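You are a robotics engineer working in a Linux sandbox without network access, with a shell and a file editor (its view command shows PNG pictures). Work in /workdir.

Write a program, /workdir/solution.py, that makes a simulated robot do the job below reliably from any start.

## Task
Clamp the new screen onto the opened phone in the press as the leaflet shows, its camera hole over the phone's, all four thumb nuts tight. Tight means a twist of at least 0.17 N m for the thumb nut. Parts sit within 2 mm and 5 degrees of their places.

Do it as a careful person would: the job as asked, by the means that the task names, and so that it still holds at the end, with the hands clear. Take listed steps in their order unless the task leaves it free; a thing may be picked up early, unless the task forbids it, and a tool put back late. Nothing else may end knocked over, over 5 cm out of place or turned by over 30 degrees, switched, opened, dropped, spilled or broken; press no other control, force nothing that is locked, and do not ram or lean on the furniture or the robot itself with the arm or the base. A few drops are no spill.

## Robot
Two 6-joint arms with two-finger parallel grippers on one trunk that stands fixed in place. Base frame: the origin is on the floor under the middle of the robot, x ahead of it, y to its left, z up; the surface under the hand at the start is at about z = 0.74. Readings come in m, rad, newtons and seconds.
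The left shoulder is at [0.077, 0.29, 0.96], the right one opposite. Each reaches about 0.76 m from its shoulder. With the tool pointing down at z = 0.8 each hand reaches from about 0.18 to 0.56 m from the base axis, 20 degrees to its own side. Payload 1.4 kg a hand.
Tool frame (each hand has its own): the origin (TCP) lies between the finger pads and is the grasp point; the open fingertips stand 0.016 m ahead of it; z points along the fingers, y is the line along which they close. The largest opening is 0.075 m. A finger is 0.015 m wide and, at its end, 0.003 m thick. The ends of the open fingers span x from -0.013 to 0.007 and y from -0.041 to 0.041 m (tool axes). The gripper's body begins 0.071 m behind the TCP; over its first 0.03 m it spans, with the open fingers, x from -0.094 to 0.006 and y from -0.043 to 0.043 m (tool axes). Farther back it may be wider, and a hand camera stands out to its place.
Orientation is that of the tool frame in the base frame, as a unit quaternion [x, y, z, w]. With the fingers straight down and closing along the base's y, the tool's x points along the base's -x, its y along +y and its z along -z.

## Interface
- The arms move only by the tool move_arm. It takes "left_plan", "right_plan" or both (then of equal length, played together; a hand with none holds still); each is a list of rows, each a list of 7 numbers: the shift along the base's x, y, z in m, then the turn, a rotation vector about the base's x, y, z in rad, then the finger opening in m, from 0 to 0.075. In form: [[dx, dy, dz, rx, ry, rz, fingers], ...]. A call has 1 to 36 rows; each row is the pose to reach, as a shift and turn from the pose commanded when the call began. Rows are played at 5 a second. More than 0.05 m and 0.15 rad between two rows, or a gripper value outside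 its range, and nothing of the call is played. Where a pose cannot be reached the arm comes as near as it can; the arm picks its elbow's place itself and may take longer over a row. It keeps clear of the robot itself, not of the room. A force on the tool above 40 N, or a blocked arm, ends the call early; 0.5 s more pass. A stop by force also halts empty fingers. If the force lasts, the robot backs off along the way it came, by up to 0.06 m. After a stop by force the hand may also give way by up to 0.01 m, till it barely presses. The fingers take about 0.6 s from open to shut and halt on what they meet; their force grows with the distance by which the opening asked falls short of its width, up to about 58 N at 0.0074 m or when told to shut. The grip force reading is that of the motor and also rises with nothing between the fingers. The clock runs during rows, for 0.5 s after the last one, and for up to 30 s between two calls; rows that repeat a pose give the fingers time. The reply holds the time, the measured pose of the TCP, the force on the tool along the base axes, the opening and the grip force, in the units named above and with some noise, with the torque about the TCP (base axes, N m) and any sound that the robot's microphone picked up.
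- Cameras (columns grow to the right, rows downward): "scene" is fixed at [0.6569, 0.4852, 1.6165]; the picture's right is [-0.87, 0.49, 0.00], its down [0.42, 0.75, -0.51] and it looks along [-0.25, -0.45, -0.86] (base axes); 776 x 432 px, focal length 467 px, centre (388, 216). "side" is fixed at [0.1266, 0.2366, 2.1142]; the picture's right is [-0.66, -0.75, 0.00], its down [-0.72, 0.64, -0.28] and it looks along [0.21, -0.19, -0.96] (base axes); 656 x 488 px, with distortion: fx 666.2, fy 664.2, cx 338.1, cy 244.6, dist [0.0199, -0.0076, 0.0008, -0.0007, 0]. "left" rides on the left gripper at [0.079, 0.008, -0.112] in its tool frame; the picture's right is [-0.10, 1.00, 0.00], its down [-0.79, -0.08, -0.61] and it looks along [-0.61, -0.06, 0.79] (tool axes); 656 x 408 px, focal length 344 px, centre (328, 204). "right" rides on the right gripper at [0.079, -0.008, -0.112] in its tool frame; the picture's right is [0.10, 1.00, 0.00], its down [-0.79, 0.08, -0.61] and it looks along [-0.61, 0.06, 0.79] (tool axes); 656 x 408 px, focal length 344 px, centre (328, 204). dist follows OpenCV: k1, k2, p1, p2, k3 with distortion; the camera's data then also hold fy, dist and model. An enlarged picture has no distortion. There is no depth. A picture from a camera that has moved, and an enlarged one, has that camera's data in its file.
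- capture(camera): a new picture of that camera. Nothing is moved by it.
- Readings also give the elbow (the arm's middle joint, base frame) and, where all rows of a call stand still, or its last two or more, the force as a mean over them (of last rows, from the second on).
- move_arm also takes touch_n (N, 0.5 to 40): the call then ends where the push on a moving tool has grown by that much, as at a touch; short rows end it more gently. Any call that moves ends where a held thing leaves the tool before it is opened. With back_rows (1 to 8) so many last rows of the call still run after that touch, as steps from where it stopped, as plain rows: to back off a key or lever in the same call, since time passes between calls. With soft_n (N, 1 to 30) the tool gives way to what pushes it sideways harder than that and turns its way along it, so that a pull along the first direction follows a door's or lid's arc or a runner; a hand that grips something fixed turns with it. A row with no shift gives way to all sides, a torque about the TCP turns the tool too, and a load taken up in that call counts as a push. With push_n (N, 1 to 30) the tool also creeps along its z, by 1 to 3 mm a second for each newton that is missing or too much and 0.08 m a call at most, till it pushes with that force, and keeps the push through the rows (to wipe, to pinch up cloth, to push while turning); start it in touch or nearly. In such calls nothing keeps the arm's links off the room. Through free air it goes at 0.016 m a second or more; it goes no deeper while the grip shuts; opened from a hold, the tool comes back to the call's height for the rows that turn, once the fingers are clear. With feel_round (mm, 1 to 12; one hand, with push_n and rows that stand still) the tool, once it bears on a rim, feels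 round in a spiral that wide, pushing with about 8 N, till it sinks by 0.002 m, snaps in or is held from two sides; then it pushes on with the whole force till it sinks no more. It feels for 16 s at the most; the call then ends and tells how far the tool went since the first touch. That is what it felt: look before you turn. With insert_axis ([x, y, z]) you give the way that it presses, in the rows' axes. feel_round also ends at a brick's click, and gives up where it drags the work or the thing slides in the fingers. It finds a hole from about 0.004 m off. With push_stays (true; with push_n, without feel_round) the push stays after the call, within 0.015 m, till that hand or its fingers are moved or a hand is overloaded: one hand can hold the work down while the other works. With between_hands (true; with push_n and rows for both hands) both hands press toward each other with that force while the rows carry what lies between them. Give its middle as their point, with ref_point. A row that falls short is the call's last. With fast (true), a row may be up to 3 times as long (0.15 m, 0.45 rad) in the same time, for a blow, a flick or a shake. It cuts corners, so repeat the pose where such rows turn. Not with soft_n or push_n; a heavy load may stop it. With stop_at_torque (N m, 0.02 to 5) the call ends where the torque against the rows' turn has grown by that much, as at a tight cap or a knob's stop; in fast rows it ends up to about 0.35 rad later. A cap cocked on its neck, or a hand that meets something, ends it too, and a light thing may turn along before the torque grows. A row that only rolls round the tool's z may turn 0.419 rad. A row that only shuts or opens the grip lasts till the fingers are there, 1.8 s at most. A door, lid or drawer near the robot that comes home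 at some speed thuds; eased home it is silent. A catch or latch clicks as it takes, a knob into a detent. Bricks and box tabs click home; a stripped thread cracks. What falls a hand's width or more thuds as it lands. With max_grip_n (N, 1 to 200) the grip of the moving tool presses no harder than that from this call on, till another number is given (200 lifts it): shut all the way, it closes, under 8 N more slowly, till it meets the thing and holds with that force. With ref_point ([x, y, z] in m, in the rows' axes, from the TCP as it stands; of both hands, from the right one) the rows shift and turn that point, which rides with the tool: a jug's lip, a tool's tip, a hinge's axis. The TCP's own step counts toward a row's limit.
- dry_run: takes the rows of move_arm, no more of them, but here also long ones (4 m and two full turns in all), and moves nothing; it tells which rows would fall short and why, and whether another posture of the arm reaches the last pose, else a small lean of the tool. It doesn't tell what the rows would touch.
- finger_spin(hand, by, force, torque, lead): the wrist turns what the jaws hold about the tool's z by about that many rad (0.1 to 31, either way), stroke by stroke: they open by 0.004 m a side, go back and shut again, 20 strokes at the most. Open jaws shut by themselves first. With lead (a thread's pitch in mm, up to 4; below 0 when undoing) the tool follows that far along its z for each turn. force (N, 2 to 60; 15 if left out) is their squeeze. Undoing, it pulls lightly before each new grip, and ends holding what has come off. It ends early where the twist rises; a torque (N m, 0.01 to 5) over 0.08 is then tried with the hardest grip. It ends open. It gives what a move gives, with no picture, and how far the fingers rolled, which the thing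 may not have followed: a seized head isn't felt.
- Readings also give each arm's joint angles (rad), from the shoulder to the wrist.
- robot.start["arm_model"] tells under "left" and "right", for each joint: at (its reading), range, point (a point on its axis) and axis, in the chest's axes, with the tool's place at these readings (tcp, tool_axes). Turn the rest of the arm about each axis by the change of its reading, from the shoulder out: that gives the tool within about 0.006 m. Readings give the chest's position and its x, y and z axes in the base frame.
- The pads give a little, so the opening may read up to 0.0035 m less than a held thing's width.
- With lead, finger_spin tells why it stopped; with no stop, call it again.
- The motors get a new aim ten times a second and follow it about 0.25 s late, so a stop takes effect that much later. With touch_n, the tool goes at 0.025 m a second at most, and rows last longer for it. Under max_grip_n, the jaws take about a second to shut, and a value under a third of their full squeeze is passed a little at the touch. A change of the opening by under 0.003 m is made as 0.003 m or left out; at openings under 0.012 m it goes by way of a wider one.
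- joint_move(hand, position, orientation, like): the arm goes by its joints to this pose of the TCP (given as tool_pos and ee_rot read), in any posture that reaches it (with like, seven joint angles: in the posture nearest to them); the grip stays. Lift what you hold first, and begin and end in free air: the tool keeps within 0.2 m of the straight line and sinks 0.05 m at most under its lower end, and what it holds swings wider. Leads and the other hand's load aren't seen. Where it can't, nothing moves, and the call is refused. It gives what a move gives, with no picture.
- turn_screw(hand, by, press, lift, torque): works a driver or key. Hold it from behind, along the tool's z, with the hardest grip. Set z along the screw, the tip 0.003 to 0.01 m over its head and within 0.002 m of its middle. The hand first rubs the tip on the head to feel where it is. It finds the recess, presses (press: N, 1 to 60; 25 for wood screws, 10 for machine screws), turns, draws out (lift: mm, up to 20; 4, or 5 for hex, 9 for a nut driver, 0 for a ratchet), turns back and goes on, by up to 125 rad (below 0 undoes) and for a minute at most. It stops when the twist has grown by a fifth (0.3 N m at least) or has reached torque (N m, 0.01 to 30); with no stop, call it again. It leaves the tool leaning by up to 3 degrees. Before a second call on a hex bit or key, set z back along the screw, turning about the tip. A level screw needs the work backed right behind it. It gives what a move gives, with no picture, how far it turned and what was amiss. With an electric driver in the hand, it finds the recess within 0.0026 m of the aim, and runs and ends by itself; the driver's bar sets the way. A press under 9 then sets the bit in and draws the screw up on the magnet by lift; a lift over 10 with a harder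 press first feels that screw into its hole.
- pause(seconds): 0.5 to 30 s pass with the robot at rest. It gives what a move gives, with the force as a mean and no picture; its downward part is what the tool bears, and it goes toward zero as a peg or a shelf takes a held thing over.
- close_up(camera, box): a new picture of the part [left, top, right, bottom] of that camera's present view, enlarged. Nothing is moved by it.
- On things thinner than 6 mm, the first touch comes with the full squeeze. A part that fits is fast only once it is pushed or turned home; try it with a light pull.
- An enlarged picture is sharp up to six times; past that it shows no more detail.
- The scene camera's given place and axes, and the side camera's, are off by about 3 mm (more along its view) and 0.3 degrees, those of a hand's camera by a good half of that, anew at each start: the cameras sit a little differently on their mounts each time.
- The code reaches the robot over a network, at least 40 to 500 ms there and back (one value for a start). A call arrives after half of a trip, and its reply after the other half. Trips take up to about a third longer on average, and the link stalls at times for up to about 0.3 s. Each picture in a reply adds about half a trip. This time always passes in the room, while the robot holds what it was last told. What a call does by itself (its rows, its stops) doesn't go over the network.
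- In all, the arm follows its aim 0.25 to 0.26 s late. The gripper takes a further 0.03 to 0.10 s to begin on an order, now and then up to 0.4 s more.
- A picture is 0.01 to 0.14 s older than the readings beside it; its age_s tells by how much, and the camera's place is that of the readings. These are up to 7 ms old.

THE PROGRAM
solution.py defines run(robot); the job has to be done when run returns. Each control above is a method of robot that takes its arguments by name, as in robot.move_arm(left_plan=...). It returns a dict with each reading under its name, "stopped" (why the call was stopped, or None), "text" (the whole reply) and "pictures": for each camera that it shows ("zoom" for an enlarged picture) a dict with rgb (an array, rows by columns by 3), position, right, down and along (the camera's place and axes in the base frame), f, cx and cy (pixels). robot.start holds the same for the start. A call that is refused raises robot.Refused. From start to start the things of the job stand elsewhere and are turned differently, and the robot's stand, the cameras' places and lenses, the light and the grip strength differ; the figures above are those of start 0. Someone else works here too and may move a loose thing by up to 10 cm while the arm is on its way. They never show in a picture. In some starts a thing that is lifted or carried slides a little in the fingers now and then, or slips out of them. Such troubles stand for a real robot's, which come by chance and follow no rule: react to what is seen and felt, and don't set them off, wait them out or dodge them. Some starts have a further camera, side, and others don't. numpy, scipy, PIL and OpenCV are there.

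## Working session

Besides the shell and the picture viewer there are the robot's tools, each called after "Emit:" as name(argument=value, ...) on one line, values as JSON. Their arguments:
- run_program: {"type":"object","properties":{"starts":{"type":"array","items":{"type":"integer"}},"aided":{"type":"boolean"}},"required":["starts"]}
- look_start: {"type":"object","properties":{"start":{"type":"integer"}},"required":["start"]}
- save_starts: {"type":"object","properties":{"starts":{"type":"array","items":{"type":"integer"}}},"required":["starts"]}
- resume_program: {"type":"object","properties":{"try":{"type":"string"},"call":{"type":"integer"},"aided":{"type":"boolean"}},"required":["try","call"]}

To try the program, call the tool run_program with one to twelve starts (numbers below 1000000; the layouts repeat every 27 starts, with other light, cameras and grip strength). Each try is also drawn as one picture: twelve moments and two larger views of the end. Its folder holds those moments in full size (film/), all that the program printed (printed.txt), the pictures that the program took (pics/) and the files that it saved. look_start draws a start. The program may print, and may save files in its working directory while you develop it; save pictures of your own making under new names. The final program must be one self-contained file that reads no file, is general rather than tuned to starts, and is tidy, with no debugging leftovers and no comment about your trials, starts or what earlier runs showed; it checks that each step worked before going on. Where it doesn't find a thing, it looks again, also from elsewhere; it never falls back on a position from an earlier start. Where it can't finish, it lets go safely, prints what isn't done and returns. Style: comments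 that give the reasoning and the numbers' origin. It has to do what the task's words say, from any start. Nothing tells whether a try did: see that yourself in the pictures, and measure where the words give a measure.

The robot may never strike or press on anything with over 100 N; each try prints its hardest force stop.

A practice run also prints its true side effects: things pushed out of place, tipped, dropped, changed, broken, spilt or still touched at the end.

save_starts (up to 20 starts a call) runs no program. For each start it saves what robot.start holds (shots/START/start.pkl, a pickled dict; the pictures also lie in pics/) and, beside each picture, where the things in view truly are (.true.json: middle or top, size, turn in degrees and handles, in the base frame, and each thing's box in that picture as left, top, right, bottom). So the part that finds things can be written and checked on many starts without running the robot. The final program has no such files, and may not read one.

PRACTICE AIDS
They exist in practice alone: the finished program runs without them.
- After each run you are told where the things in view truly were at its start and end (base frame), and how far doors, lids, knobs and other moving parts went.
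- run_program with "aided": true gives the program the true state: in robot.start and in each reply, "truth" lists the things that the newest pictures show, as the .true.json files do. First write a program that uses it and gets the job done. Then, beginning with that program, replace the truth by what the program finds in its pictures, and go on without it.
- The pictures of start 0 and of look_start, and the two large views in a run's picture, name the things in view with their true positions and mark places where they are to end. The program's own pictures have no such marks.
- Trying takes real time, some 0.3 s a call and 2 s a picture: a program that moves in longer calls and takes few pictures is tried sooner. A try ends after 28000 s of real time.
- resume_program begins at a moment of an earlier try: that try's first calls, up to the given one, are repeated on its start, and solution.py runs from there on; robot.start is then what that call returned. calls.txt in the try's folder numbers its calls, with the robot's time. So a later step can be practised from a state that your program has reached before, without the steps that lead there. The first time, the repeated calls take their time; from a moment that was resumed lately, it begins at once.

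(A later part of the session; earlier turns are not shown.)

```bash
cd /workdir; cat src/e_bench.py src/f_plans.py
```

```text
# ------------------------------------------------------------------------------------------------ the bench

# The turn after which each thing looks the same (0: any turn).
PERIOD = {'bed': np.pi, 'pad': np.pi, 'plate': np.pi, 'phone': 2 * np.pi, 'screen': 2 * np.pi, 'nut': 0,
          'parts tray': np.pi, 'phone tray': np.pi}
COUNTS = {'bed': 1, 'parts tray': 1, 'phone tray': 1, 'screen': 1, 'phone': 1, 'pad': 1, 'plate': 1, 'nut': 4}
WORK_AREA = (.20, -.55), (.74, .55)       # the part of the table that the arms can work on
# The share of its outline that has to show for a thing to count as found anywhere, and as seen where it is
# expected.  A thing in full view gives 0.85 to 0.98; the best match in clutter gives up to 0.8.
FOUND, SEEN = .80, .60


class Thing(Body):
    def __init__(self, kind, pose):
        super().__init__(MODELS[kind], pose)
        self.kind, self.seat = kind, pose if kind == 'bed' else None      # the seat is its pose once it is in the press
        self.low = np.min([solid.low for solid in self.solids], 0)
        self.high = np.max([solid.high for solid in self.solids], 0)

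    def loosen(self, shift, angle):
        """Lets fit() move the thing that far (mm, degrees) on its support."""
        if self.kind == 'bed':              # all else is measured from it
            return self.expect(self.pose)
        if self.seat:                       # guides and studs hold it there, but a nut goes down as it is turned
            rise = shift if self.kind == 'nut' else .2
            return self.expect(self.seat, spread(np.array([.4, .4, rise]), np.array([.1, .1, .2])))
        # Trays and nuts stand flat; the flat parts may lie on an edge or on each other.
        rise, tilt = (.3, .1) if self.kind in ('nut', 'parts tray', 'phone tray') else (.7 * shift, angle)
        yaw = .01 if self.kind == 'nut' else angle
        self.expect(self.pose, spread(np.array([shift, shift, rise]), np.array([tilt, tilt, yaw])))


class Bench:
    """What is known of the things on the table, and the ways of looking at them."""

    def __init__(self, robot):
        self.robot, self.things = robot, []
        self.arms = [Arm(robot, 'left'), Arm(robot, 'right')]
        self.scene_camera = Body([], given_pose(robot.start['pictures']['scene']))

    def all(self, kind):
        return [thing for thing in self.things if thing.kind == kind]

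    def seated(self, kind):
        return [thing for thing in self.all(kind) if thing.seat]

    def loose(self, kind):
        for thing in self.all(kind):
            if not thing.seat:
                return thing
        raise Trouble(f'no camera shows a loose {kind}')

    def resting(self):
        return [thing for thing in self.things if all(thing is not arm.load for arm in self.arms)]

    @property
    def bed(self):
        if not self.all('bed'):
            raise Trouble('no camera shows the press')
        return self.all('bed')[0]

    def zoom(self, view, points, margin, most):
        """A new picture of the part of a view that holds the points, enlarged `most` times at the most."""
        pixels = np.clip(view.project(points)[0], 0, view.size)
        half = view.size / 2 * np.clip(((np.ptp(pixels, axis=0) + 2 * margin) / view.size).max(), 1 / most, 1)
        middle = np.clip((pixels.min(0) + pixels.max(0)) / 2, half, view.size - half)
        box = [float(edge) for edge in (*(middle - half), *(middle + half))]
        return View(self.robot.close_up(camera=view.name, box=box)['pictures']['zoom'], view.mount, view.lens)

    # Finding things anywhere on the table.

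    def scene_view(self):
        return View(self.robot.capture(camera='scene')['pictures']['scene'], self.scene_camera, name='scene')

    def hand_view(self, arm):
        picture = self.robot.capture(camera=arm.hand)['pictures'][arm.hand]
        return View(picture, Body([], arm.pose), arm.lens, arm.hand)

    def enlarge(self, view, kind, pose):
        """A new, enlarged picture of where a thing may lie."""
        radius = max(solid.radius for solid in MODELS[kind]) + .02
        ring = pose.p + radius * np.array([[np.cos(a), np.sin(a), 0] for a in np.arange(8) * np.pi / 4])
        return self.zoom(view, np.vstack([ring, ring + [0, 0, .03]]), 0, 6 if view.name == 'scene' else 2)

    def floor(self, eye, point):
        """The height at which the line of sight through a point meets the mat, a tray's floor or the press."""
        ray = np.array([point - eye])
        hits = [solid.entry(thing.pose.inv()(eye), ray @ thing.pose.R)[0] for thing in self.things for solid in thing.solids
                if (thing.seat or 'tray' in thing.kind) and solid.hard and min((solid.high - solid.low)[:2]) > .055]
        return max(TABLE, eye[2] + ray[0, 2] * min(hits, default=np.inf))

    def judge(self, view, kind, guess, propped=False):
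        """Fits a thing that seems to be at `guess`; returns the fit's merit (0 to 2), and the thing.

        It is taken to lie flat, or else to be `propped` on something, as the screen is on the phone."""
        eye, sight = view.pose.p, guess.p - view.pose.p
        z = TABLE if kind == 'bed' or 'tray' in kind else self.floor(eye, guess.p) + 8 * MM * propped
        thing = Thing(kind, Pose(eye + sight * (z - eye[2]) / sight[2], guess.R))
        rise, tilt = (7, 5) if propped else (1.5, 1) if kind in LEVELS else (.2, .1)
        thing.expect(thing.pose, spread(np.array([4, 4, rise]), np.array([tilt, tilt, .01 if kind == 'nut' else 3])))
        pixel = np.linalg.norm(sight) / view.f
        others = [other for other in self.resting() if 'tray' not in other.kind]
        seek(view, thing, [thing], others, min(pixel / (1.2 * MM), 1), 120 if propped else 60)
        outline = fit(view, [thing], others, (3, 1.5))
        thing.presence = presence(outline, [thing], outline.whole / 3 * (kind != 'plate'))
        # With more freedom a fit is always a little better.
        return thing.presence + support(outline, [thing]) - .08 * propped, thing

    def find(self, view, kind):
        """Searches a view for the missing things of a kind, and checks each guess in an enlarged picture."""
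        def wanted(point):
            sight = (point - view.pose.p) / np.linalg.norm(point - view.pose.p)
            return kind in self.missing() and all(np.linalg.norm(np.cross(sight, thing.pose.p - point)) > .02
                                                  for thing in self.all(kind))

        z = TABLE + {'screen': 11, 'bed': 0, 'parts tray': 0, 'phone tray': 0}.get(kind, 4) * MM
        turns = (0, np.pi) if PERIOD[kind] > np.pi else (0, np.pi / 2) if kind == 'parts tray' else (0,)
        lies = (True,) if kind == 'screen' else (False, True) if kind in LEVELS else (False,)
        doubtful = []
        for guess in sweep(view, MODELS[kind], *WORK_AREA, z, PERIOD[kind], COUNTS[kind] + 3):
            if wanted(guess.p):
                near = self.enlarge(view, kind, guess)
                merit, thing = max((self.judge(near, kind, guess @ flat(0, 0, 0, yaw), propped)
                                    for yaw in turns for propped in lies), key=lambda result: result[0])
                if merit > 1.5 and thing.presence > FOUND + .05:
                    self.admit(near, thing)
                elif thing.presence > FOUND:
                    doubtful.append((merit, near, thing))
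        for _, near, thing in sorted(doubtful, key=lambda entry: -entry[0]):
            if wanted(thing.pose.p):
                self.admit(near, thing)

    def admit(self, view, thing):
        if thing.kind == 'bed':
            # A camera's place is least certain along its view; the bed's size in the picture corrects that.
            view.mount.expect(view.mount.pose, spread(np.array([.01, .01, 6]), .001, view.pose.R))
            fit(view, [thing], self.resting(), (3, 1.5))
            view.mount.doubt = None
            # Both of the bed's ends look alike; the leaflet has the camera holes at the far one.
            thing = Thing('bed', flat(*thing.pose.p[:2], TABLE, wrap(thing.pose.yaw, np.pi)))
        self.things.append(thing)

    def follow_bed(self, view):
        """The bed stands loose too: if it has been pushed, what is in it has gone along."""
        old = self.bed
        self.things.remove(old)
        self.find(view, 'bed')
        self.things += [old] * ('bed' in self.missing())
        for thing in self.things:
            if thing.seat and thing is not self.bed:
                thing.pose = thing.seat = self.bed.pose @ old.pose.inv() @ thing.seat

    def missing(self):
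        return [kind for kind, count in COUNTS.items() if len(self.all(kind)) < count]

    def survey(self, view):
        for kind in self.missing():
            self.find(view, kind)

    def is_seated(self, view, thing):
        """Whether a view shows a part where it belongs in the press."""
        thing.loosen(1.5, .7)
        others = [other for other in self.things if other is not thing]
        return presence(fit(self.enlarge(view, thing.kind, thing.seat), [thing], others), [thing]) > FOUND

    # Seeing where a hand is.

    def calibrate(self, arm):
        """Measures where the hand's camera sits, which is told only to 2 mm, from the fingertips in its picture."""
        picture = self.robot.close_up(camera=arm.hand, box=[164, 90, 492, 294])['pictures']['zoom']
        camera = Body([], arm.given_lens, spread(2.5, .15))
        view, tips = View(picture, camera), Body(fingers(WIDE_OPEN, 'dark'), Pose())
        seek(view, camera, [tips], draws=60)
        if support(fit(view, [tips], (), (3, 1.5, 1.5), 2), [tips]) > .4:
            arm.lens = camera.pose

    def look(self, arm, target=None, focus=(), wide=1):
        """Takes a picture from the hand and fits the held part, the hand itself and the things around it.

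        The picture is enlarged on the things in `focus`.  The target is sought over a wider range than the
        others, and everything `wide` times as far as usual.  Returns the things that show."""
        arm.wait()
        if arm.load:
            arm.load.pose = arm.pose @ arm.grip
        if focus:
            whole = View(self.robot.start['pictures'][arm.hand], Body([], arm.pose), arm.lens, arm.hand)
            view = self.zoom(whole, np.vstack([thing.pose(solid.points) for thing in focus for solid in thing.solids]), 45, 2)
        else:
            view = self.hand_view(arm)
        hand, scale = view.mount, 200 / view.f          # searches run on pictures shrunk to a focal length of 200 px
        hiding, shown = [Rider(fingers(arm.width) + GRIPPER_BODY, hand)], []
        if arm.load:
            # The fingers fix the part sideways; it can slide between them and pivot about their line.  They hide
            # a nut's width, which alone would tell its distance, so that stays as it was grasped.
            slide = np.array([2.5 * wide, .6, .1 if arm.load.kind == 'nut' else 2.5 * wide])
            arm.load.expect(hand.pose @ arm.grip, spread(slide, np.array([1, 3, 1]) * wide, hand.pose.R @ SIGHT))
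            seek(view, arm.load, [arm.load], hiding, scale, 100 * wide)
            if presence(fit(view, [arm.load], hiding, (3, 1.5, 1.5)), [arm.load]) > SEEN:
                arm.grip, shown = hand.pose.inv() @ arm.load.pose, [arm.load]
            hiding.append(Rider(arm.load.solids, hand, arm.grip))
        things = [thing for thing in self.resting() if np.linalg.norm(thing.pose.p - hand.pose.p) < .40]
        if things:
            causes = arm.causes(arm.read)
            doubt = wide * np.linalg.cholesky(causes @ arm.doubt @ causes.T + spread(1.5, .4) ** 2)
            hand.expect(hand.pose, doubt)
            for thing in things:
                thing.loosen(1.5, .7)
            seek(view, hand, things, hiding, scale, 200 * wide)
            if target:
                hand.doubt = None
                target.loosen(4 * wide, 2.5 * wide)
                seek(view, target, [target], hiding + [thing for thing in things if thing is not target], scale, 100 * wide)
                hand.doubt = doubt
            outline = fit(view, things, hiding, (4, 2, 1.5))
            if support(outline, things) > .35:          # one thing alone may fit by chance, but not all together
                arm.learn(hand.pose, hand.covariance)
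                shown += [thing for thing in things if presence(outline, [thing]) > SEEN]
        for thing in things:
            if thing not in shown:
                thing.pose = thing.prior
        if arm.load:
            arm.load.pose = arm.pose @ arm.grip
        return shown


# -------------------------------------------------------------------------------------------------- planning

def grasp_pose(lean, along, tip):
    """The tool over a part: its fingertips `along` from the middle, their lowest corner `tip` above the underside."""
    return Pose([along - 10 * MM * np.sin(lean), 0, tip + FINGERTIP * np.cos(lean) + HALF_TIP * abs(np.sin(lean))],
                leaning(0, lean))


class Hold:
    """How a kind of part is taken by its sides (sizes in mm, force in N).

    The press is too far off for fingers that point straight down, so they lean, and keep that lean while they
    hold the part.  Each grasp has a cost, since a strong lean gives a poor view and an end gives a poor hold."""

    def __init__(self, kind, width, height, tip, shifts, force):
        self.width, self.height, self.tip, self.force = width * MM, height * MM, tip * MM, force
        self.skin = skin([solid for solid in MODELS[kind] if solid.hard], 6 * MM)
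        self.turns = [flat(0, 0, 0, yaw) for yaw in np.arange(0, 2 * np.pi - 1e-6, PERIOD[kind] or 15 * DEG)]
        choices = [(flip, lean, along) for flip in ((0, np.pi) if len(self.turns) == 1 else (0,))
                   for lean in range(0, 50, 4) for along in shifts]
        self.grasps = [flat(0, 0, 0, flip) @ grasp_pose(lean * DEG, along * MM, tip * MM) for flip, lean, along in choices]
        self.costs = np.array([(lean / 36) ** 4 + (along / 43) ** 2 for _, lean, along in choices])


SHIFTS = (-36, -24, -12, 0, 12, 24)
HOLDS = {'pad': Hold('pad', 59.6, 8, 0, SHIFTS, 25),
         'phone': Hold('phone', 59, 9, 0, SHIFTS, 30),
         'screen': Hold('screen', 59.9, 3, 0, SHIFTS, 30),
         'plate': Hold('plate', 13.7, 36, 18, (-12, 0), 40),
         'nut': Hold('nut', 23.6, 15, 2.5, (0,), 25)}
ROOMS = {2 * MM: 2.5, 5 * MM: .7, 8 * MM: .2, 12 * MM: 0}      # free space beside the fingers, and its cost
REGRASP = 1.5                                                  # the cost of setting a part down on the way


def gap(points, things, limit=15 * MM):
    """How near the points come to the things, if nearer than `limit`."""
    least = limit
    for thing in things:
        local = thing.pose.inv()(points)
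        local = local[((local > thing.low - limit) & (local < thing.high + limit)).all(1)]
        for solid in thing.solids if len(local) else ():
            near = local[((local > solid.low - least) & (local < solid.high + least)).all(1)]
            if solid.hard and len(near):
                least = min(least, solid.distance(near).min())
    return least


def room_at(tool, hold, others):
    """The free space beside each finger; none if the hand is in the way of something.

    The fingertips are meant to end on what the part lies on, so they are tried a little higher; and 3 mm farther
    ahead and back, since the camera judges that direction worst."""
    tool, free = tool.raised(2 * MM), 0
    if tool(BODY_SKIN)[:, 2].min() > TABLE + RIM + 5 * MM:
        ahead = np.cross(tool.R[:, 1], [0, 0, 3 * MM])
        for room in ROOMS:
            points = tool(hand_skin(hold.width + 2 * room))
            if gap(np.vstack([points + ahead, points - ahead]), [other for other in others if 'tray' not in other.kind], MM) <= 0:
                break
            free = room
    return free


class Stop:
    """The best way for an arm to take or leave a part at `pose` with a grasp; alike turns of the part are tried."""

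    def __init__(self, arm, hold, grasp, pose, others):
        self.cost = np.inf
        options = [(max(arm.strain(arm.reading_for((pose @ alike @ grasp).raised(lift))) for lift in (0, .03)), alike)
                   for alike in hold.turns]
        for strain, alike in sorted(options, key=lambda option: option[0]):
            if strain < self.cost:
                room = room_at(pose @ alike @ grasp, hold, others)
                if room and strain + ROOMS[room] < self.cost:
                    self.cost, self.alike, self.pose = strain + ROOMS[room], alike, pose @ alike
                    self.opening = hold.width + room        # half of the room inside the fingers, half outside


def mat_spots(bench, kind):
    """Poses on the free mat, which lies 0.13 to 0.38 m before the bed."""
    return [flat(bench.bed.pose.p[0] - back, y, TABLE, yaw) for back in (.20, .24, .28)
            for y in np.arange(-.30, .31, .06) for yaw in np.arange(0, PERIOD[kind] or 1e-6, 20 * DEG)]


def plan_relief(bench, arm):
    """The Stop on the mat at which an arm can best get rid of what it holds."""
    hold, others = HOLDS[arm.load.kind], bench.resting()
    stops = [Stop(arm, hold, arm.grip.inv(), spot, others) for spot in mat_spots(bench, arm.load.kind)
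             if gap(spot(hold.skin), others, .03) > .025]
    stops = [stop for stop in stops if stop.cost < np.inf]
    if not stops:
        raise Trouble(f'there is no room to put the {arm.load.kind} down')
    return min(stops, key=lambda stop: stop.cost + 2 * np.linalg.norm(stop.pose.p - arm.pose.p))


def plan(bench, thing, goal, aside=False):
    """The first move of the cheapest way to bring a thing to `goal`: the arm, the grasp, and its two Stops.

    Where no arm can do it in one move, or the thing has to go `aside` first, the way leads over the mat."""
    hold, others = HOLDS[thing.kind], [other for other in bench.things if other is not thing]
    ways = [(arm, grasp) for arm in bench.arms for grasp in hold.grasps]
    starts = [Stop(arm, hold, grasp, thing.pose, others) for arm, grasp in ways]
    ends = [Stop(arm, hold, grasp, goal, others) for arm, grasp in ways]
    own = np.tile(hold.costs, 2)
    start, end = (np.array([stop.cost for stop in stops]) for stops in (starts, ends))
    spots = mat_spots(bench, thing.kind)
    lying = [[spot @ alike for alike in hold.turns] for spot in spots]
    p, R = np.array([[pose.p for pose in row] for row in lying]), np.array([[pose.R for pose in row] for row in lying])
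    strains = np.array([arm.strain(Pose(p + R @ grasp.p, R @ grasp.R)).min(1) for arm, grasp in ways])
    strains[strains > 1] = np.inf           # there the readings' error is not yet known
    detour = np.array([np.linalg.norm(spot.p - thing.pose.p) + np.linalg.norm(spot.p - goal.p) for spot in spots])
    while True:
        # What it costs to finish from each spot: first in one move, then in one or two.
        rest = (strains + (own + end)[:, None]).min(0) + REGRASP + detour
        rest = np.minimum(rest, (strains + (own + (strains + rest).min(1))[:, None]).min(0) + REGRASP + detour)
        totals = np.c_[strains + rest, end + (np.inf if aside else 0)] + (own + start)[:, None]
        way, spot = np.unravel_index(totals.argmin(), totals.shape)
        if totals[way, spot] == np.inf:
            raise Trouble(f'no arm can bring the {thing.kind} to its place')
        arm, grasp = ways[way]
        if spot == len(spots):
            return arm, grasp, starts[way], ends[way], True
        stop = Stop(arm, hold, grasp, spots[spot], others)
        if stop.cost < np.inf and gap(stop.pose(hold.skin), others, .03) > .025:
            return arm, grasp, starts[way], stop, False
        strains[:, spot] = np.inf


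STROKE_OPENING = 37 * MM                    # between two strokes the fingers clear a nut by 6.5 mm a side
HEADINGS = np.arange(176, -177, -8) * DEG   # clockwise, as seen from above


def plan_strokes(bench, nut, longest):
    """The arm, grasp and first and last heading for a stroke that turns a nut on its stud, up to `longest` degrees."""
    others, points, strokes = [other for other in bench.things if other is not nut], hand_skin(STROKE_OPENING), []
    for arm in bench.arms:
        for lean in range(0, 50, 4):
            grasp, run = grasp_pose(lean * DEG, 0, 3.5 * MM), []
            for heading in HEADINGS:
                tool = flat(*nut.seat.p[:2], TABLE + NUT_DOWN, heading) @ grasp
                strain = max(arm.strain(arm.reading_for(tool.raised(lift))) for lift in (0, .03))
                if strain < 1.5 and gap(tool(points), others, 3 * MM) > 2.5 * MM:
                    run = run[-(longest // 8):] + [(heading, strain)]
                    headings, strains = np.array(run).T
                    strokes.append((len(run) - 2 * (lean / 36) ** 4 - strains.max(), arm, grasp, headings[0], heading))
                else:
                    run = []
    if not any(first - last > 20 * DEG for *_, first, last in strokes):
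        raise Trouble('no arm can turn a nut')
    return max(strokes, key=lambda stroke: stroke[0])[1:]
```

```bash
cd /workdir; cat src/a_geometry.py src/b_models.py; cat dev/debug.py dev/full.py dev/rl.py
```

```text
"""Clamps a new screen onto an opened phone in the screen press.

The leaflet's order is: red pad, phone, screen, clear plate, four thumb nuts, with both camera holes at the
end of the bed that is away from the robot.

The arms are soft and their readings are off by millimetres and degrees, while the bed's guides leave half a
millimetre.  So nothing is done by dead reckoning: the outlines of small 3-D models are fitted to the pictures,
which tells where the fingers, the held part and the bed are relative to each other, and the arm is moved by
the difference.  Lengths are in metres, except in the models and where MM is written.
"""
from collections import Counter

import cv2
import numpy as np
from scipy.spatial import ConvexHull
from scipy.spatial.transform import Rotation

MM = 1e-3
DEG = np.pi / 180
TABLE = 0.74


class Trouble(Exception):
    """A step did not work out; the caller may look again and repeat it."""


# ---------------------------------------------------------------------------------------------------- poses

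def turn(vector):
    return cv2.Rodrigues(np.array(vector, float))[0]


def unturn(matrix):
    return Rotation.from_matrix(matrix).as_rotvec()


def wrap(angle, period=2 * np.pi):
    return (angle + period / 2) % period - period / 2


class Pose:
    """A place p and axes R.  Small changes are 6-vectors: a shift, then a turn about p, both in base axes."""

    def __init__(self, p=(0, 0, 0), R=None):
        self.p = np.array(p, float)
        self.R = np.eye(3) if R is None else R

    def __matmul__(self, other):
        return Pose(self.p + self.R @ other.p, self.R @ other.R)

    def __call__(self, points):
        return np.asarray(points) @ self.R.T + self.p

    def inv(self):
        return Pose(-self.R.T @ self.p, self.R.T)

    def moved(self, change):
        return Pose(self.p + change[:3], turn(change[3:]) @ self.R)

    def minus(self, other):
        return np.r_[self.p - other.p, unturn(self.R @ other.R.T)]

    def raised(self, height):
        return Pose(self.p + [0, 0, height], self.R)

    @property
    def yaw(self):
        return np.arctan2(self.R[1, 0], self.R[0, 0])

    @property
    def tilt(self):
        return np.arccos(np.clip(self.R[2, 2], -1, 1))


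def flat(x, y, z, yaw=0.0):
    return Pose([x, y, z], turn([0, 0, yaw]))


def spread(shift, angle, axes=None):
    """Square root of a pose's covariance, from standard deviations in mm and degrees along the given axes."""
    sizes = np.diag(np.r_[np.ones(3) * shift * MM, np.ones(3) * angle * DEG])
    return sizes if axes is None else np.kron(np.eye(2), axes) @ sizes


# --------------------------------------------------------------------------------------------------- models

# What tells the inside of a thing from what is around it: weights on the step in log R, G, B across its
# outline, divided by a typical step.  Steps in the logarithm do not depend on a camera's gain or colour cast.
CUES = {
    'red': np.array([1, -1.4, .4]) / .60,       # weighted so that gold and white are near zero
    'light': np.array([1, 1, 1]) / .75,
    'dark': np.array([-1, -1, -1]) / .75,
    'gold': np.array([.6, .4, -1]) / .40,
    'brass': np.array([.6, .4, -1]) / .40,      # named apart, since a nut shows well in front of the covered phone
    'green': np.array([-1, 1, 0]) / .30,
    'grey': np.array([.6, -1, .4]) / .10,       # against the green mat
    'blue': np.array([0, -1, 1]) / .25,
    'clear': np.array([1, .3, -.3]) / .12,      # the plate is a thin milky veil
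    'any': None,                                # steel mirrors whatever is near
}


class Solid:
    """A convex solid.  With a cue its outline is looked for in pictures; if opaque it hides other outlines, and
    if opaque or `hard` it is in the hand's way."""

    def __init__(self, points, cue=None, opaque=True, hard=False, weight=1.0):
        self.points, self.opaque, self.hard, self.weight = np.array(points) * MM, opaque, opaque or hard, weight
        self.low, self.high = self.points.min(0), self.points.max(0)
        self.cue = list(CUES).index(cue) if cue else None
        self.centre = self.points.mean(0)
        self.radius = np.linalg.norm(self.points - self.centre, axis=1).max()
        hull = ConvexHull(self.points)
        self.triangles, self.planes = self.points[hull.simplices], np.unique(hull.equations.round(7), axis=0)
        edges = [(np.delete(hull.simplices[i], k), hull.equations[[i, j]])
                 for i, others in enumerate(hull.neighbors) for k, j in enumerate(others)
                 if i < j and hull.equations[i, :3] @ hull.equations[j, :3] < 1 - 1e-7]
        self.edges = self.points[np.array([ends for ends, _ in edges])]
        self.edge_faces = np.array([faces for _, faces in edges])

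    def distance(self, points):
        """How far points lie outside the solid (a little too small near its edges)."""
        return (points @ self.planes[:, :3].T + self.planes[:, 3]).max(1)

    def entry(self, origin, rays):
        """How far along each ray it enters the solid; infinite where it misses."""
        slope = rays @ self.planes[:, :3].T
        with np.errstate(divide='ignore', invalid='ignore'):
            t = -(self.planes[:, :3] @ origin + self.planes[:, 3]) / slope
        enter = np.where(slope < 0, t, -np.inf).max(1)
        leave = np.where(slope > 0, t, np.inf).min(1)
        return np.where((enter < leave) & (leave > 0), enter, np.inf)


def skin(solids, spacing):
    """Points about `spacing` apart all over the solids."""
    points = []
    for a, b, c in np.vstack([solid.triangles for solid in solids]):
        n = int(np.linalg.norm([b - a, c - a, c - b], axis=1).max() / spacing) + 1
        points += [a + (i * (b - a) + j * (c - a)) / n for i in range(n + 1) for j in range(n + 1 - i)]
    points = np.array(points)
    return points[np.unique(np.rint(points / spacing * [1, 2, 1]), axis=0, return_index=True)[1]]


def slab(length, width, low, high, corner=0.0, bevel=0.0, at=(0, 0), **looks):
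    """A box with rounded corners and bevelled rims."""
    arc = np.linspace(0, 1, 7 if corner > 2 else 3) if corner else np.array([.5])
    levels = [(low, bevel), (low + bevel, 0), (high - bevel, 0), (high, bevel)] if bevel else [(low, 0), (high, 0)]
    points = []
    for z, inset in levels:
        r = max(corner - inset, 0.01)
        for k, (sx, sy) in enumerate([(1, 1), (-1, 1), (-1, -1), (1, -1)]):
            points += [[at[0] + sx * (length / 2 - inset - r) + r * np.cos(a),
                        at[1] + sy * (width / 2 - inset - r) + r * np.sin(a), z] for a in np.pi / 2 * (k + arc)]
    return Solid(points, **looks)


def disc(diameter, low, high, bevel=0.0, **more):
    return slab(diameter + .01, diameter + .01, low, high, diameter / 2, bevel, **more)


def patch(length, width, z, **more):
    return slab(length, width, z, z + .05, opaque=False, **more)


def spot(diameter, z, **more):
    return disc(diameter, z, z + .05, opaque=False, **more)


def pad(width):
    return [slab(125.7, width, 0, 8, 4.8, .5, cue='red')]


def tray(length, width):
    """The blue outline, the floor, and the four sides of the rim."""
    rims = [slab(length - 14, 5, 0, 11, at=(0, s * (width / 2 - 2.5))) for s in (1, -1)]
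    rims += [slab(5, width - 14, 0, 11, at=(s * (length / 2 - 2.5), 0)) for s in (1, -1)]
    return [slab(length, width, 0, 11, 11, 1, cue='blue', opaque=False, weight=.5), slab(length - 8, width - 8, 0, 4)] + rims


# Sizes in mm, as measured in enlarged pictures.  Each model has its origin in the middle of its underside and
# x along its length, toward the camera hole where it has one.
RIM = 11 * MM
CORNERS = [(1, 1), (-1, -1), (1, -1), (-1, 1)]
STUDS = [(42 * sx, 50 * sy) for sx, sy in CORNERS]       # in crosswise order
MODELS = {
    'bed': [slab(166, 132, 2, 14, 7, 1, cue='grey')]
    + [disc(5.7, 14, 45, at=at, cue='any') for at in STUDS]
    + [disc(5.85, 45, 58, .6, at=at, cue='any') for at in STUDS]
    + [slab(16.8, 4, 14, 33.8, .9, .6, at=(59.0 * sx, 32.4 * sy), cue='light') for sx, sy in CORNERS]
    + [slab(4, 16.8, 14, 33.8, .9, .6, at=(65.4 * sx, 26.0 * sy), cue='light') for sx, sy in CORNERS],
    'pad': pad(59.6),
    'phone': [slab(125.6, 59, 0, 9, 4.5, .7, cue='gold', weight=.4),
              patch(116.1, 50.6, 9, corner=3, cue='light'),
              patch(58.5, 42.3, 9, at=(-12.2, 0), cue='dark'),
              patch(24.3, 42.3, 9, at=(33, 0), cue='green'),
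              patch(8.5, 22.2, 9, at=(-50.6, 0), cue='brass'),
              spot(8.9, 9, at=(51.5, 0), cue='dark')],
    'screen': [slab(125.9, 59.9, 0, 3, 5, .4, cue='light'),
               patch(93.7, 51.4, 3, at=(-.7, 0), cue='dark'),
               spot(8.9, 3, at=(52.6, 0), cue='dark', weight=4)],      # the hole alone tells the ends apart
    'plate': [slab(51.7, 13.7, 12, 36, 1.2, .8, cue='dark'),
              slab(131.7, 123.8, 0, 12, opaque=False, hard=True),
              patch(131.7, 123.8, 11.8, cue='clear'),
              patch(118, 54, 4, cue='clear', weight=.3)]
    + [spot(7.6, 11.8, at=at, cue='any') for at in STUDS],
    'nut': [disc(23.6, 4.4, 15, .4, cue='brass'), disc(12.6, 0, 4.4, .4, cue='brass', weight=.5), spot(8, 15, cue='dark')],
    'parts tray': tray(220, 226),
    # One half of this tray has a low block, which hardly shows; so both halves are taken to have it.
    'phone tray': tray(200, 226) + [slab(116, 50, 4, 11, at=(0, y), opaque=False, hard=True) for y in (45, -45)],
}

# Heights over the table.
GUIDE_TOP, STUD_TOP = 33.8 * MM, 58 * MM
LEVELS = {'pad': 14 * MM, 'phone': 22 * MM, 'screen': 31 * MM, 'plate': 34 * MM}     # undersides, in the leaflet's order
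NUT_SET_ON, NUT_DOWN, PITCH = 52 * MM, 46 * MM, 1 * MM       # a nut's underside before and after its six turns

# ======== development hooks ========
import time as _time, os as _os
_T0=_time.time(); _count=[0]; _robot=[None]; _truth=[[]]; _clock=[0]; _pause=[None]
SAVE=True; LOOKLOG=[True]
def log(*a):
    with open('log.txt','a') as f: print('[%4.0f|%3d|%4.0fs]'%(_time.time()-_T0,_count[0],_clock[0]),*a,file=f)
_print=print
def print(*a,**k):
    _print(*a,**k)
    if 'file' not in k: log('PRINT',*a)
class Spy:
    def __init__(s,r): s._r=r; s.start=r.start; s.Refused=r.Refused
    def __getattr__(s,n):
        f=getattr(s._r,n)
        def g(**k):
            _count[0]+=1; rep=f(**k)
            if 'truth' in rep and rep['truth']: _truth[0]=rep['truth']
            _clock[0]=rep.get('time_s',_clock[0]); _robot[0]=rep if n=='move_arm' else _robot[0]
            if n=='pause': _pause[0]={k:v for k,v in rep.items() if k not in('truth','text','pictures')}
            if n=='move_arm':
                extra=[l for l in rep['text'].split('\n') if l.strip() and not l.startswith(('left_','right_','chest','time_s')) and 'joints allow' not in l]
                if rep['stopped'] or any(w in ' '.join(extra) for w in('sound','reach','short','heard')): log('   reply:',rep['stopped'],extra)
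            return rep
        return g
_last=[None]
_fit=fit
def fit(view,bodies,hiding=(),widths=(6,3,1.5),spacing=4.0):
    o=_fit(view,bodies,hiding,widths,spacing)
    if spacing<=4: _last.append(o); del _last[:-3]
    return o
def _save(name,outs):
    if not SAVE: return
    im=outs[0].view.rgb[...,::-1].astype(np.uint8).copy()
    for o in outs:
        gap,like=o.match(2); px=o.view.project(o.points())[0]
        for p,l in zip(px,like): cv2.circle(im,tuple(int(v) for v in np.round(p*16)),14,(0,int(255*min(1,1.5*l)),int(255*max(0,1-1.5*l))),-1,cv2.LINE_AA,4)
    cv2.imwrite('v%03d_%s.jpg'%(_count[0],name),im)
def mm(v): return '('+' '.join('%.1f'%(x*1000) for x in v)+')'
def dg(v): return '('+' '.join('%.1f'%(x/DEG) for x in v)+')'
def d6(v): return mm(v[:3])+dg(v[3:])
def pp(P): return mm(P.p-[0,0,TABLE])+'y%.1f t%.1f'%(P.yaw/DEG,P.tilt/DEG)
_judge=Bench.judge; _J=[]
def judge(s,view,kind,pose,propped=False):
    r=_judge(s,view,kind,pose,propped); _J.append((r[0],propped,_last[-1],r[1].presence)); return r
Bench.judge=judge
_find=Bench.find
def find(s,view,kind):
    del _J[:]; n=len(s.things); _find(s,view,kind)
    log('find',view.name,kind,' '.join('%.2f/%.2f%s'%(q,v,'p'*p) for v,p,_,q in _J),*[pp(t.pose) for t in s.things[n:]])
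    if _J and (kind in LEVELS or len(s.things)==n): _save('j_'+kind.replace(' ',''),[max(_J,key=lambda j:j[0])[2]])
Bench.find=find
_iss=Bench.is_seated
def is_seated(s,view,thing):
    r=_iss(s,view,thing); log('is_seated',thing.kind,r,'%.2f'%presence(_last[-1],[thing])); _save('seated',[_last[-1]]); return r
Bench.is_seated=is_seated
_cal=Bench.calibrate
def calibrate(s,arm):
    _cal(s,arm); log('calibrate',arm.hand,d6(arm.lens.minus(arm.given_lens))); _save('cal',[_last[-1]])
Bench.calibrate=calibrate
_look=Bench.look
def look(s,arm,target=None,focus=(),wide=1):
    before=arm.pose; g0=arm.grip; t=_time.time(); r0=arm.read
    st=state(s); st['look']=(s.arms.index(arm),target and s.things.index(target),[s.things.index(f) for f in focus],wide)
    r=_look(s,arm,target,focus,wide)
    st['pause']=_pause[0]; st['truth']=_truth[0]; st['call']=_count[0]
    with open('looks.pkl','ab') as f: _pk.dump(st,f)
    outs=[o for o in _last if o and o.view is _last[-1].view]
    o=_last[-1]; B=o.bodies; sup={b:presence(o,[b]) for b in B}
    ld=[(presence(x,[arm.load]),support(x,[arm.load])) for x in outs if arm.load in x.bodies]
    log('look',arm.hand[0],'W'*(wide>1),'all %.2f/%.2f'%(presence(o,B),support(o,B)),'surp',d6(arm.pose.minus(before)-arm.read.minus(r0)),'err',d6(arm.pose.minus(arm.read)),' '.join('%s%s:%.2f'%('*'*(th is target),getattr(th,'kind','?')[:5],v) for th,v in sup.items() if v>0 or th is target),('LOAD %.2f/%.2f '%ld[-1]+d6(arm.grip.minus(g0)) if arm.load and g0 and ld else ''),'%.1fs'%(_time.time()-t))
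    _save('look',outs); return r
Bench.look=look
def tr(name): return [(t['centre'],t['yaw']+90,t['tilt'],t['foot_top_z']) for t in _truth[0] if name in t['name']]

np.set_printoptions(precision=1,suppress=True,linewidth=200)
def describe(r):
    arm,g,a,b,final=r; t=a.pose@g
    lean=np.arccos(-g.R[2,2]); al=(g.p[0]+10*MM*g.R[0,2])*np.sign(-g.R[0,0])
    return '%s lean %2.0f along %3.0f hd %4.0f c %.1f o%2.0f -> (%.2f %.2f %4.0f) c %.1f o%2.0f'%(arm.hand[0],lean/DEG,al/MM,np.arctan2(-t.R[0,1],t.R[1,1])/DEG,a.cost,a.opening/MM,*b.pose.p[:2],b.pose.yaw/DEG,b.cost,b.opening/MM)
import pickle as _pk
def state(B):
    pr=lambda v:(v.p,v.R) if isinstance(v,Pose) else v
    if not _os.path.exists('state_start.pkl'): _pk.dump({k:v for k,v in B.robot.start.items() if k!='truth'},open('state_start.pkl','wb'))
    return dict(things=[(t.kind,t.pose.p,t.pose.R,t.seat and (t.seat.p,t.seat.R)) for t in B.things],
      arms=[{k:pr(v) for k,v in a.__dict__.items() if k not in('robot','load')} for a in B.arms],call=_count[0],
      loads=[a.load and (B.things.index(a.load),a.load.solids[0].high[1]*2) for a in B.arms],scene=pr(B.scene_camera.pose),
      unsighted=[B.arms.index(a) for a in B.unsighted],unproved=list(B.unproved))
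def dump(B,name): _pk.dump(state(B),open('state_%d.pkl'%_count[0],'wb')); log('DUMP',name)
def rebuild(R,st):
    B=Job(R)
    for k,p,Rm,seat in st['things']:
        t=Thing(k,Pose(p,Rm)); t.seat=seat and Pose(*seat); B.things.append(t)
    for a,d,l in zip(B.arms,st['arms'],st.get('loads',[None,None])):
        a.__dict__.update({k:(Pose(*v) if isinstance(v,tuple) else v) for k,v in d.items()})
        if l:
            a.load=B.things[l[0]]
            if a.load.kind=='pad': a.load.solids=pad(l[1]/MM)
    if 'scene' in st: B.scene_camera.pose=Pose(*st['scene'])
    B.unsighted=[B.arms[i] for i in st['unsighted']]; B.unproved=st['unproved']
    return B
def restore(robot,run,call):
    import glob; run=glob.glob('/workdir/runs/%s'%run)[0]
    st=_pk.load(open(run+'/state_%d.pkl'%call,'rb')); R=Spy(robot); R.start=_pk.load(open(run+'/state_start.pkl','rb')); _count[0]=st['call']
    return rebuild(R,st)
def nut_yaw(nut):
    c=[t for t in _truth[0] if 'nut' in t['name']]
    if not c: return ''
    t=min(c,key=lambda t:np.linalg.norm(np.array(t['centre'][:2])-nut.pose.p[:2])); return 'T %s %s'%(t['yaw'],t['foot_top_z'][0])
_run=run
def run(robot):
    try: _run(Spy(robot))
    except Exception:
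        import traceback; log('CRASH',traceback.format_exc()); raise
    log('END cpu %.0f'%_time.process_time())
# offline replay of recorded looks
exec(open('/workdir/dev/lib.py').read())
_d=open('/workdir/dev/debug.py').read(); import pickle as _pk
exec(_d[_d.index('def rebuild'):_d.index('def restore')]); exec(_d[_d.index('def mm('):_d.index('_judge=')])
def looks(run):
    out=[]
    with open(run+'/looks.pkl','rb') as f:
        while True:
            try: out.append(pickle.load(f))
            except EOFError: return out
_starts={}
class Rep:
    def __init__(s,run,st):
        if run not in _starts: _starts[run]=pickle.load(open(run+'/state_start.pkl','rb'))
        s.start,s.run,s.st=_starts[run],run,st
    def pause(s,**k): return s.st['pause']
    def capture(s,camera): return {'pictures':{camera:pic(s.run,s.st['call'])}}
    def close_up(s,camera,box): return {'pictures':{'zoom':pic(s.run,s.st['call'])}}
FITS=[]; _fit0=fit
def fit(view,bodies,hiding=(),widths=(6,3,1.5),spacing=4.0):
    o=_fit0(view,bodies,hiding,widths,spacing)
    if spacing<=4: FITS.append(o)
    return o
def setup(run,st):
    B=rebuild(Rep(run,st),st); a,t,f,w=st['look']
    return B,B.arms[a],(None if t is None else B.things[t]),[B.things[i] for i in f],w
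def replay(run,st):
    B,arm,t,f,w=setup(run,st); del FITS[:]
    return B,arm,t,B.look(arm,t,f,w)
```

```bash
cd /workdir; cat src/c_vision.py
```

```text
# --------------------------------------------------------------------------------------------------- vision

class Body:
    """Solids with a pose.  If `doubt` is given, fit() may move it that far from `prior`."""

    def __init__(self, solids, pose, doubt=None):
        self.solids = solids
        self.expect(pose, doubt)

    def expect(self, pose, doubt=None):
        self.pose, self.prior, self.doubt = pose, pose, doubt


class Rider:
    """Solids that move with another body, as the fingers do with the hand."""
    doubt = None

    def __init__(self, solids, carrier, offset=Pose()):
        self.solids, self.carrier, self.offset = solids, carrier, offset

    @property
    def pose(self):
        return self.carrier.pose @ self.offset


def given_pose(picture):
    """The camera's pose as the robot tells it; the axes come rounded and are made square again."""
    u, _, vt = np.linalg.svd(np.array([picture['right'], picture['down'], picture['along']], float).T)
    return Pose(picture['position'], u @ vt)


class View:
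    """A picture from the camera `name`, which sits at `lens` on the body `mount`."""

    def __init__(self, picture, mount, lens=Pose(), name=None):
        self.rgb = np.ascontiguousarray(picture['rgb'], np.float32)
        self.size = np.array(self.rgb.shape[1::-1])
        self.f = float(picture['f'])
        self.centre = np.array([picture['cx'], picture['cy']]) - .5       # pixel k covers k to k + 1
        self.mount, self.lens, self.name = mount, lens, name

    @property
    def pose(self):
        return self.mount.pose @ self.lens

    def project(self, points):
        local = self.pose.inv()(points)
        depth = np.maximum(local[..., 2], 1e-3)
        return local[..., :2] / depth[..., None] * self.f + self.centre, depth

    def rays(self, pixels):
        xy = (np.asarray(pixels) - self.centre) / self.f
        return np.concatenate([xy, np.ones_like(xy[..., :1])], -1) @ self.pose.R.T

    def slopes(self, points, directions, pivot):
        """How far the points' pixels move along `directions` for a small change of pose about `pivot`."""
        pixels, depth = self.project(points)
        slope = np.c_[directions * self.f, ((self.centre - pixels) * directions).sum(1)] / depth[:, None]
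        slope = slope @ self.pose.R.T
        return np.c_[slope, np.cross(points - pivot, slope)]

    def levelled(self, low, high, z, pixel):
        """The picture as if the camera looked straight down: there a thing looks the same wherever it lies."""
        eye = self.pose.p
        f = (eye[2] - z) / pixel
        size = np.ceil((np.array(high) - low) / pixel).astype(int)
        picture = {'rgb': np.zeros((size[1], size[0], 3)), 'f': f,
                   'cx': (eye[0] - low[0]) / pixel, 'cy': (high[1] - eye[1]) / pixel}
        level = View(picture, Body([], Pose(eye, np.diag([1., -1, -1]))))
        source, depth = self.project(eye + level.rays(np.dstack(np.meshgrid(*map(np.arange, size)))))
        blur = max(0.4 * pixel * self.f / (np.median(depth) * (eye[2] - z)), 0.1)
        level.rgb = cv2.remap(cv2.GaussianBlur(self.rgb, (0, 0), blur), source.astype(np.float32), None,
                              cv2.INTER_LINEAR, borderMode=cv2.BORDER_REPLICATE)
        return level


class Outline:
    """Points on the outlines of some bodies that a view should show, with their outward normals."""

    def __init__(self, view, bodies, hiding=(), spacing=4.0):
        self.view, self.bodies = view, bodies
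        self.keep(np.concatenate([self.trace(b, s, spacing) for b, body in enumerate(bodies)
                                  for s, solid in enumerate(body.solids) if solid.cue is not None]))
        self.whole = self.weight.sum()
        pixels, depth = view.project(self.points())
        self.keep(self.table[(depth > .02) & (pixels > 2).all(1) & (pixels < view.size - 3).all(1)])
        self.keep(self.table[self.unhidden(list(bodies) + list(hiding))])

    def keep(self, table):
        self.table, self.local, self.weight = table, table[:, :3], table[:, 5]
        self.normal = table[:, 3:5] / np.maximum(np.linalg.norm(table[:, 3:5], axis=1, keepdims=True), 1e-12)
        self.body, self.solid, self.cue = table[:, 6:9].T.astype(int)

    def trace(self, b, s, spacing):
        """A solid's outline consists of the edges between a face turned toward the camera and one turned away."""
        pose, solid, eye = self.bodies[b].pose, self.bodies[b].solids[s], self.view.pose
        origin = pose.inv()(eye.p)
        front = solid.edge_faces[..., :3] @ origin + solid.edge_faces[..., 3] > 0
        first, second = (solid.edges[front[:, 0] != front[:, 1]] - origin).transpose(1, 0, 2)
        normal = np.cross(first, second)
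        normal *= -np.sign(normal @ (solid.centre - origin))[:, None]
        seen_length = np.arctan2(np.linalg.norm(normal, axis=1), (first * second).sum(1)) * self.view.f
        run = np.r_[0, np.cumsum(seen_length)]
        along = np.arange(min(spacing, run[-1]) / 2, run[-1], spacing)
        k = np.searchsorted(run, along, side='right') - 1
        points = origin + first[k] + ((along - run[k]) / seen_length[k])[:, None] * (second - first)[k]
        return np.c_[points, normal[k] @ pose.R.T @ eye.R[:, :2], np.tile([solid.weight, b, s, solid.cue], (len(k), 1))]

    def unhidden(self, bodies):
        """False for points behind or within 3 px of something nearer, or in front of something of the same colour."""
        eye = self.view.pose.p
        pixels, depth = self.view.project(self.points())
        rays = [self.view.rays(pixels + aside * self.normal) for aside in (.3, 3)]
        unit = rays[0] / np.linalg.norm(rays[0], axis=1, keepdims=True)
        shown = np.ones(len(depth), bool)
        for b, body in enumerate(bodies):
            pose = body.pose
            origin, own = pose.inv()(eye), self.body == b
            # A ray 3 px beside a point may meet the face that the point lies on somewhat earlier.
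            limit = depth - .7 * MM - 12 * depth / self.view.f * own
            for s, solid in enumerate(body.solids):
                if not solid.opaque:
                    continue
                toward = pose(solid.centre) - eye
                near = shown & (toward @ toward - (unit @ toward) ** 2 < (1.2 * solid.radius) ** 2)
                near &= ~(own & (self.solid == s))
                if near.any():
                    entry = np.minimum(*(solid.entry(origin, ray[near] @ pose.R) for ray in rays))
                    shown[near] = (entry >= limit[near]) & ~((self.cue[near] == solid.cue) & np.isfinite(entry))
        return shown

    def points(self):
        points = np.zeros_like(self.local)
        for b, body in enumerate(self.bodies):
            points[self.body == b] = body.pose(self.local[self.body == b])
        return points

    def scan(self, reach):
        """Notes the colour steps within `reach` px across the outline: where they are and how well they suit."""
        self.start = self.view.project(self.points())[0]
        steps = np.arange(-reach, reach + 1)
        self.place = self.step = self.score = np.zeros((len(self.start), len(steps)))
        if not len(self.start):
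            return
        lines = self.start[:, None] + np.arange(-reach - 2, reach + 3)[:, None] * self.normal[:, None]
        tangent = self.normal[:, None, ::-1] * [1, -1]
        colour = np.mean([cv2.remap(self.view.rgb, (lines + k * tangent).astype(np.float32), None, cv2.INTER_LINEAR,
                                    borderMode=cv2.BORDER_REPLICATE) for k in (-1.3, 0, 1.3)], 0)

        def at(values, offset):
            return values[:, 2 + offset:2 + offset + len(steps)]

        log = np.log(colour + 12)           # the offset keeps the grain in black from counting as steps
        step = (at(log, -1) + at(log, -2) - at(log, 1) - at(log, 2)) / 2
        self.step = np.linalg.norm(step, axis=2) / .35
        for k, cue in enumerate(CUES.values()):
            if cue is not None:
                self.step[self.cue == k] = step[self.cue == k] @ cue
        before, here, after = (np.linalg.norm(at(colour, k + 1) - at(colour, k - 1), axis=2) for k in (-1, 0, 1))
        peak = (here >= before) & (here > after) & (here > 4)
        self.place = steps + peak * .5 * (before - after) / np.minimum(before - 2 * here + after, -1e-6)
        self.score = peak * np.tanh(np.maximum(self.step, 0))

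    def gaps(self):
        pixels = self.view.project(self.points())[0]
        return self.place - ((pixels - self.start) * self.normal).sum(1)[:, None]

    def match(self, width):
        """Each point's distance to its likeliest edge, and the trust in that edge (0 to 1)."""
        gap = self.gaps()
        trust = self.score / (1 + (gap / width) ** 2) ** 2
        best = np.arange(len(gap)), trust.argmax(1)
        return gap[best], trust[best]

    def sides_shown(self):
        """For each point, whether its side shows (0 to 1).  A side is the points of a solid that face one way.

        It shows if most of them lie on a step, even a faint one; clutter gives strong steps at a few points."""
        hits = np.clip(2 * np.where(abs(self.gaps()) < 1.5, self.step, 0).max(1), 0, 1)
        ways = np.rint(np.arctan2(self.normal[:, 1], self.normal[:, 0]) / (np.pi / 4)).astype(int) % 8
        sides = (self.body * 32 + self.solid) * 8 + ways
        return np.clip((np.bincount(sides, hits)[sides] / np.bincount(sides)[sides] - .35) / .4, 0, 1)

    def weights(self, bodies):
        return self.weight * np.array([body in bodies for body in self.bodies])[self.body]


def support(outline, bodies, width=2.0):
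    """How closely the bodies' outlines lie on strong edges (0 to 1); a few points alone count for little."""
    weights = outline.weights(bodies)
    return weights @ outline.match(width)[1] / (weights.sum() + 6)


def presence(outline, bodies, least=0):
    """The share of the bodies' outlines that shows at all, reckoned from `least` points at the least."""
    weights = outline.weights(bodies) * ~np.isin(outline.cue, [list(CUES).index(faint) for faint in ('clear', 'any')])
    return weights @ outline.sides_shown() / max(weights.sum() + 4, least)


def fit(view, bodies, hiding=(), widths=(6, 3, 1.5), spacing=4.0):
    """Moves the doubtful bodies and camera till the outlines lie on the picture's edges (Gauss-Newton).

    Each of `widths` is one round, in which edges much farther off than that many pixels are ignored."""
    free = [body for body in dict.fromkeys(list(bodies) + [view.mount]) if body.doubt is not None]
    slots = {body: slice(6 * i, 6 * i + 6) for i, body in enumerate(free)}
    for width in widths:
        outline = Outline(view, bodies, hiding, spacing)
        outline.scan(int(2.5 * width) + 2)
        for _ in range(5 if free else 0):
            points, (gap, trust) = outline.points(), outline.match(width)
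            slopes = np.zeros((len(gap), 6 * len(free)))
            for b, body in enumerate(bodies):
                if body in slots:
                    own = outline.body == b
                    slopes[own, slots[body]] = view.slopes(points[own], outline.normal[own], body.pose.p)
            if view.mount in slots:
                slopes[:, slots[view.mount]] = -view.slopes(points, outline.normal, view.mount.pose.p)
            weighted = slopes.T * (trust * outline.weight / (width ** 2 + 1))
            normal, pull = weighted @ slopes, weighted @ gap
            for body, slot in slots.items():
                stiffness = np.linalg.inv(body.doubt @ body.doubt.T)
                normal[slot, slot] += stiffness
                pull[slot] += stiffness @ body.prior.minus(body.pose)
            covariance = np.linalg.inv(normal)
            for body, slot in slots.items():
                body.pose, body.covariance = body.pose.moved(covariance[slot] @ pull), covariance[slot, slot]
    return outline


class EdgeMaps(dict):
    """For each cue and each of 16 directions: how much every pixel of a shrunk view looks like such an edge."""

    def __init__(self, view, scale, border):
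        small = cv2.resize(view.rgb, None, fx=scale, fy=scale, interpolation=cv2.INTER_AREA)
        self.log, self.scale, self.border = np.log(cv2.GaussianBlur(small, (0, 0), .6) + 12), scale, border

    def __missing__(self, key):
        cue = list(CUES.values())[key[0]]
        channel = self.log @ np.float32(CUES['light'] if cue is None else cue)
        gx, gy = cv2.Sobel(channel, -1, 1, 0), cv2.Sobel(channel, -1, 0, 1)
        size = np.hypot(gx, gy) + 1e-6
        strength = np.tanh(size / 3.5)          # Sobel gives about 3.5 for a soft step of 1
        for k, angle in enumerate(np.float32(np.arange(16) * np.pi / 8)):
            facing = -(gx * np.cos(angle) + gy * np.sin(angle)) / size
            like = strength * np.square(np.square(facing if cue is None else np.maximum(facing, 0)))
            like = cv2.blur(cv2.dilate(like, np.ones((2, 2))), (2, 2), anchor=(0, 0))
            self[key[0], k] = np.pad(like, self.border)
        return self[key]

    def votes(self, outline, pixels, reach):
        """The outline's mean likeness when drawn at `pixels`, for every shift up to `reach` (x, y)."""
        rx, ry = reach
        total = np.zeros((2 * ry + 1, 2 * rx + 1), np.float32)
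        places = np.rint((pixels + .5) * self.scale - .5).astype(int) + self.border
        bins = np.rint(np.arctan2(outline.normal[:, 1], outline.normal[:, 0]) / (np.pi / 8)).astype(int) % 16
        for (x, y), k, cue, weight in zip(places, bins, outline.cue, outline.weight):
            part = self[cue, k][max(y - ry, 0):y + ry + 1, max(x - rx, 0):x + rx + 1]
            if part.shape == total.shape:
                cv2.scaleAdd(part, weight, total, total)
        return total / outline.weight.sum()


def seek(view, mover, bodies, hiding=(), scale=.5, draws=200):
    """Finds `mover`, which is the one body or else the view's mount, from farther off than fit() can.

    Poses drawn from its doubt are slid over the shrunk picture, and the best few are fitted."""
    outline = Outline(view, bodies, hiding)
    if len(outline.table) < 8:
        return
    outline.keep(outline.table[::len(outline.table) // 130 + 1])
    home, shapes, shifts = view.project(outline.points())[0], [], []
    for draw in np.random.default_rng(0).normal(size=(draws, 6)) * np.linspace(0, 1.4, draws)[:, None] ** .5:
        mover.pose = mover.prior.moved(mover.doubt @ draw)
        pixels = view.project(outline.points())[0]
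        shifts.append((pixels - home).mean(0))
        shapes.append(pixels - shifts[-1])
    reach = np.clip(np.ceil(3 * np.std(shifts, 0) * scale).astype(int) + 2, 3, 40)
    maps, guesses = EdgeMaps(view, scale, 2 * reach.max()), []
    for pixels in shapes:
        _, best, _, where = cv2.minMaxLoc(maps.votes(outline, pixels, reach))
        guesses.append((best, pixels + (where - reach) / scale))
    tried, results, movable = [], [], list(dict.fromkeys([mover] + list(bodies)))
    for _, targets in sorted(guesses, key=lambda guess: -guess[0])[:draws // 4]:
        if len(tried) < 5 and all(np.abs(targets - other).mean() * scale > 1.2 for other in tried):
            tried.append(targets)
            for body in movable:
                body.pose = body.prior
            drag(mover, outline, targets)
            fitted = fit(view, bodies, hiding, (2 / scale, 1 / scale), 3 / scale)
            results.append((support(fitted, bodies, 1 / scale), [body.pose for body in movable]))
    for body, pose in zip(movable, max(results, key=lambda result: result[0])[1]):
        body.pose = pose


def drag(mover, outline, targets):
    """Gives `mover` the likeliest pose that brings the outline's points near the target pixels."""
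    view, stiffness = outline.view, np.linalg.inv(mover.doubt @ mover.doubt.T)
    for _ in range(3):
        points = outline.points()
        slopes = np.vstack([view.slopes(points, np.tile(axis, (len(points), 1)), mover.pose.p) for axis in np.eye(2)])
        slopes *= -1 if mover is view.mount else 1
        gaps = (targets - view.project(points)[0]).T.ravel()
        weighted = slopes.T * 10 / len(points)
        pull = weighted @ gaps + stiffness @ mover.prior.minus(mover.pose)
        mover.pose = mover.pose.moved(np.linalg.solve(weighted @ slopes + stiffness, pull))


def sweep(view, solids, low, high, z, period, count, pixel=2 * MM):
    """The likeliest poses of a thing that lies flat at height z between the corners `low` and `high`.

    It looks the same after a turn by `period`."""
    size = max(np.linalg.norm(solid.points[:, :2], axis=1).max() for solid in solids)
    middle, reach = (np.array(low) + high) / 2, np.ceil((np.array(high) - low) / 2 / pixel).astype(int)
    level = view.levelled(np.array(low) - 1.3 * size, np.array(high) + 1.3 * size, z + 8 * MM, pixel)
    maps, found = EdgeMaps(level, 1, 4), []
    for yaw in np.arange(0, period + 1e-9, 2.5 * pixel / size):       # the far corner moves 2.5 px a step
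        outline = Outline(level, [Body(solids, flat(*middle, z, yaw))], spacing=np.clip(size / pixel / 10, 1, 5))
        votes = maps.votes(outline, level.project(outline.points())[0], reach)
        for _ in range(count if period == 0 else 3):
            _, best, _, where = cv2.minMaxLoc(votes)
            found.append((best, flat(*middle + (where - reach) * [pixel, -pixel], z, yaw)))
            cv2.circle(votes, where, int(max(12 * MM, .25 * size) / pixel), 0, -1)
    poses = []
    for _, pose in sorted(found, key=lambda entry: -entry[0]):
        near = [other for other in poses if np.linalg.norm(pose.p - other.p) < .7 * size]
        if len(poses) < count and len(near) < 2 and all(np.linalg.norm(pose.p - other.p) > max(8 * MM, .2 * size)
                                                        or abs(wrap(pose.yaw - other.yaw, period + 1e-9)) > 12 * DEG for other in near):
            poses.append(pose)
    return poses
```

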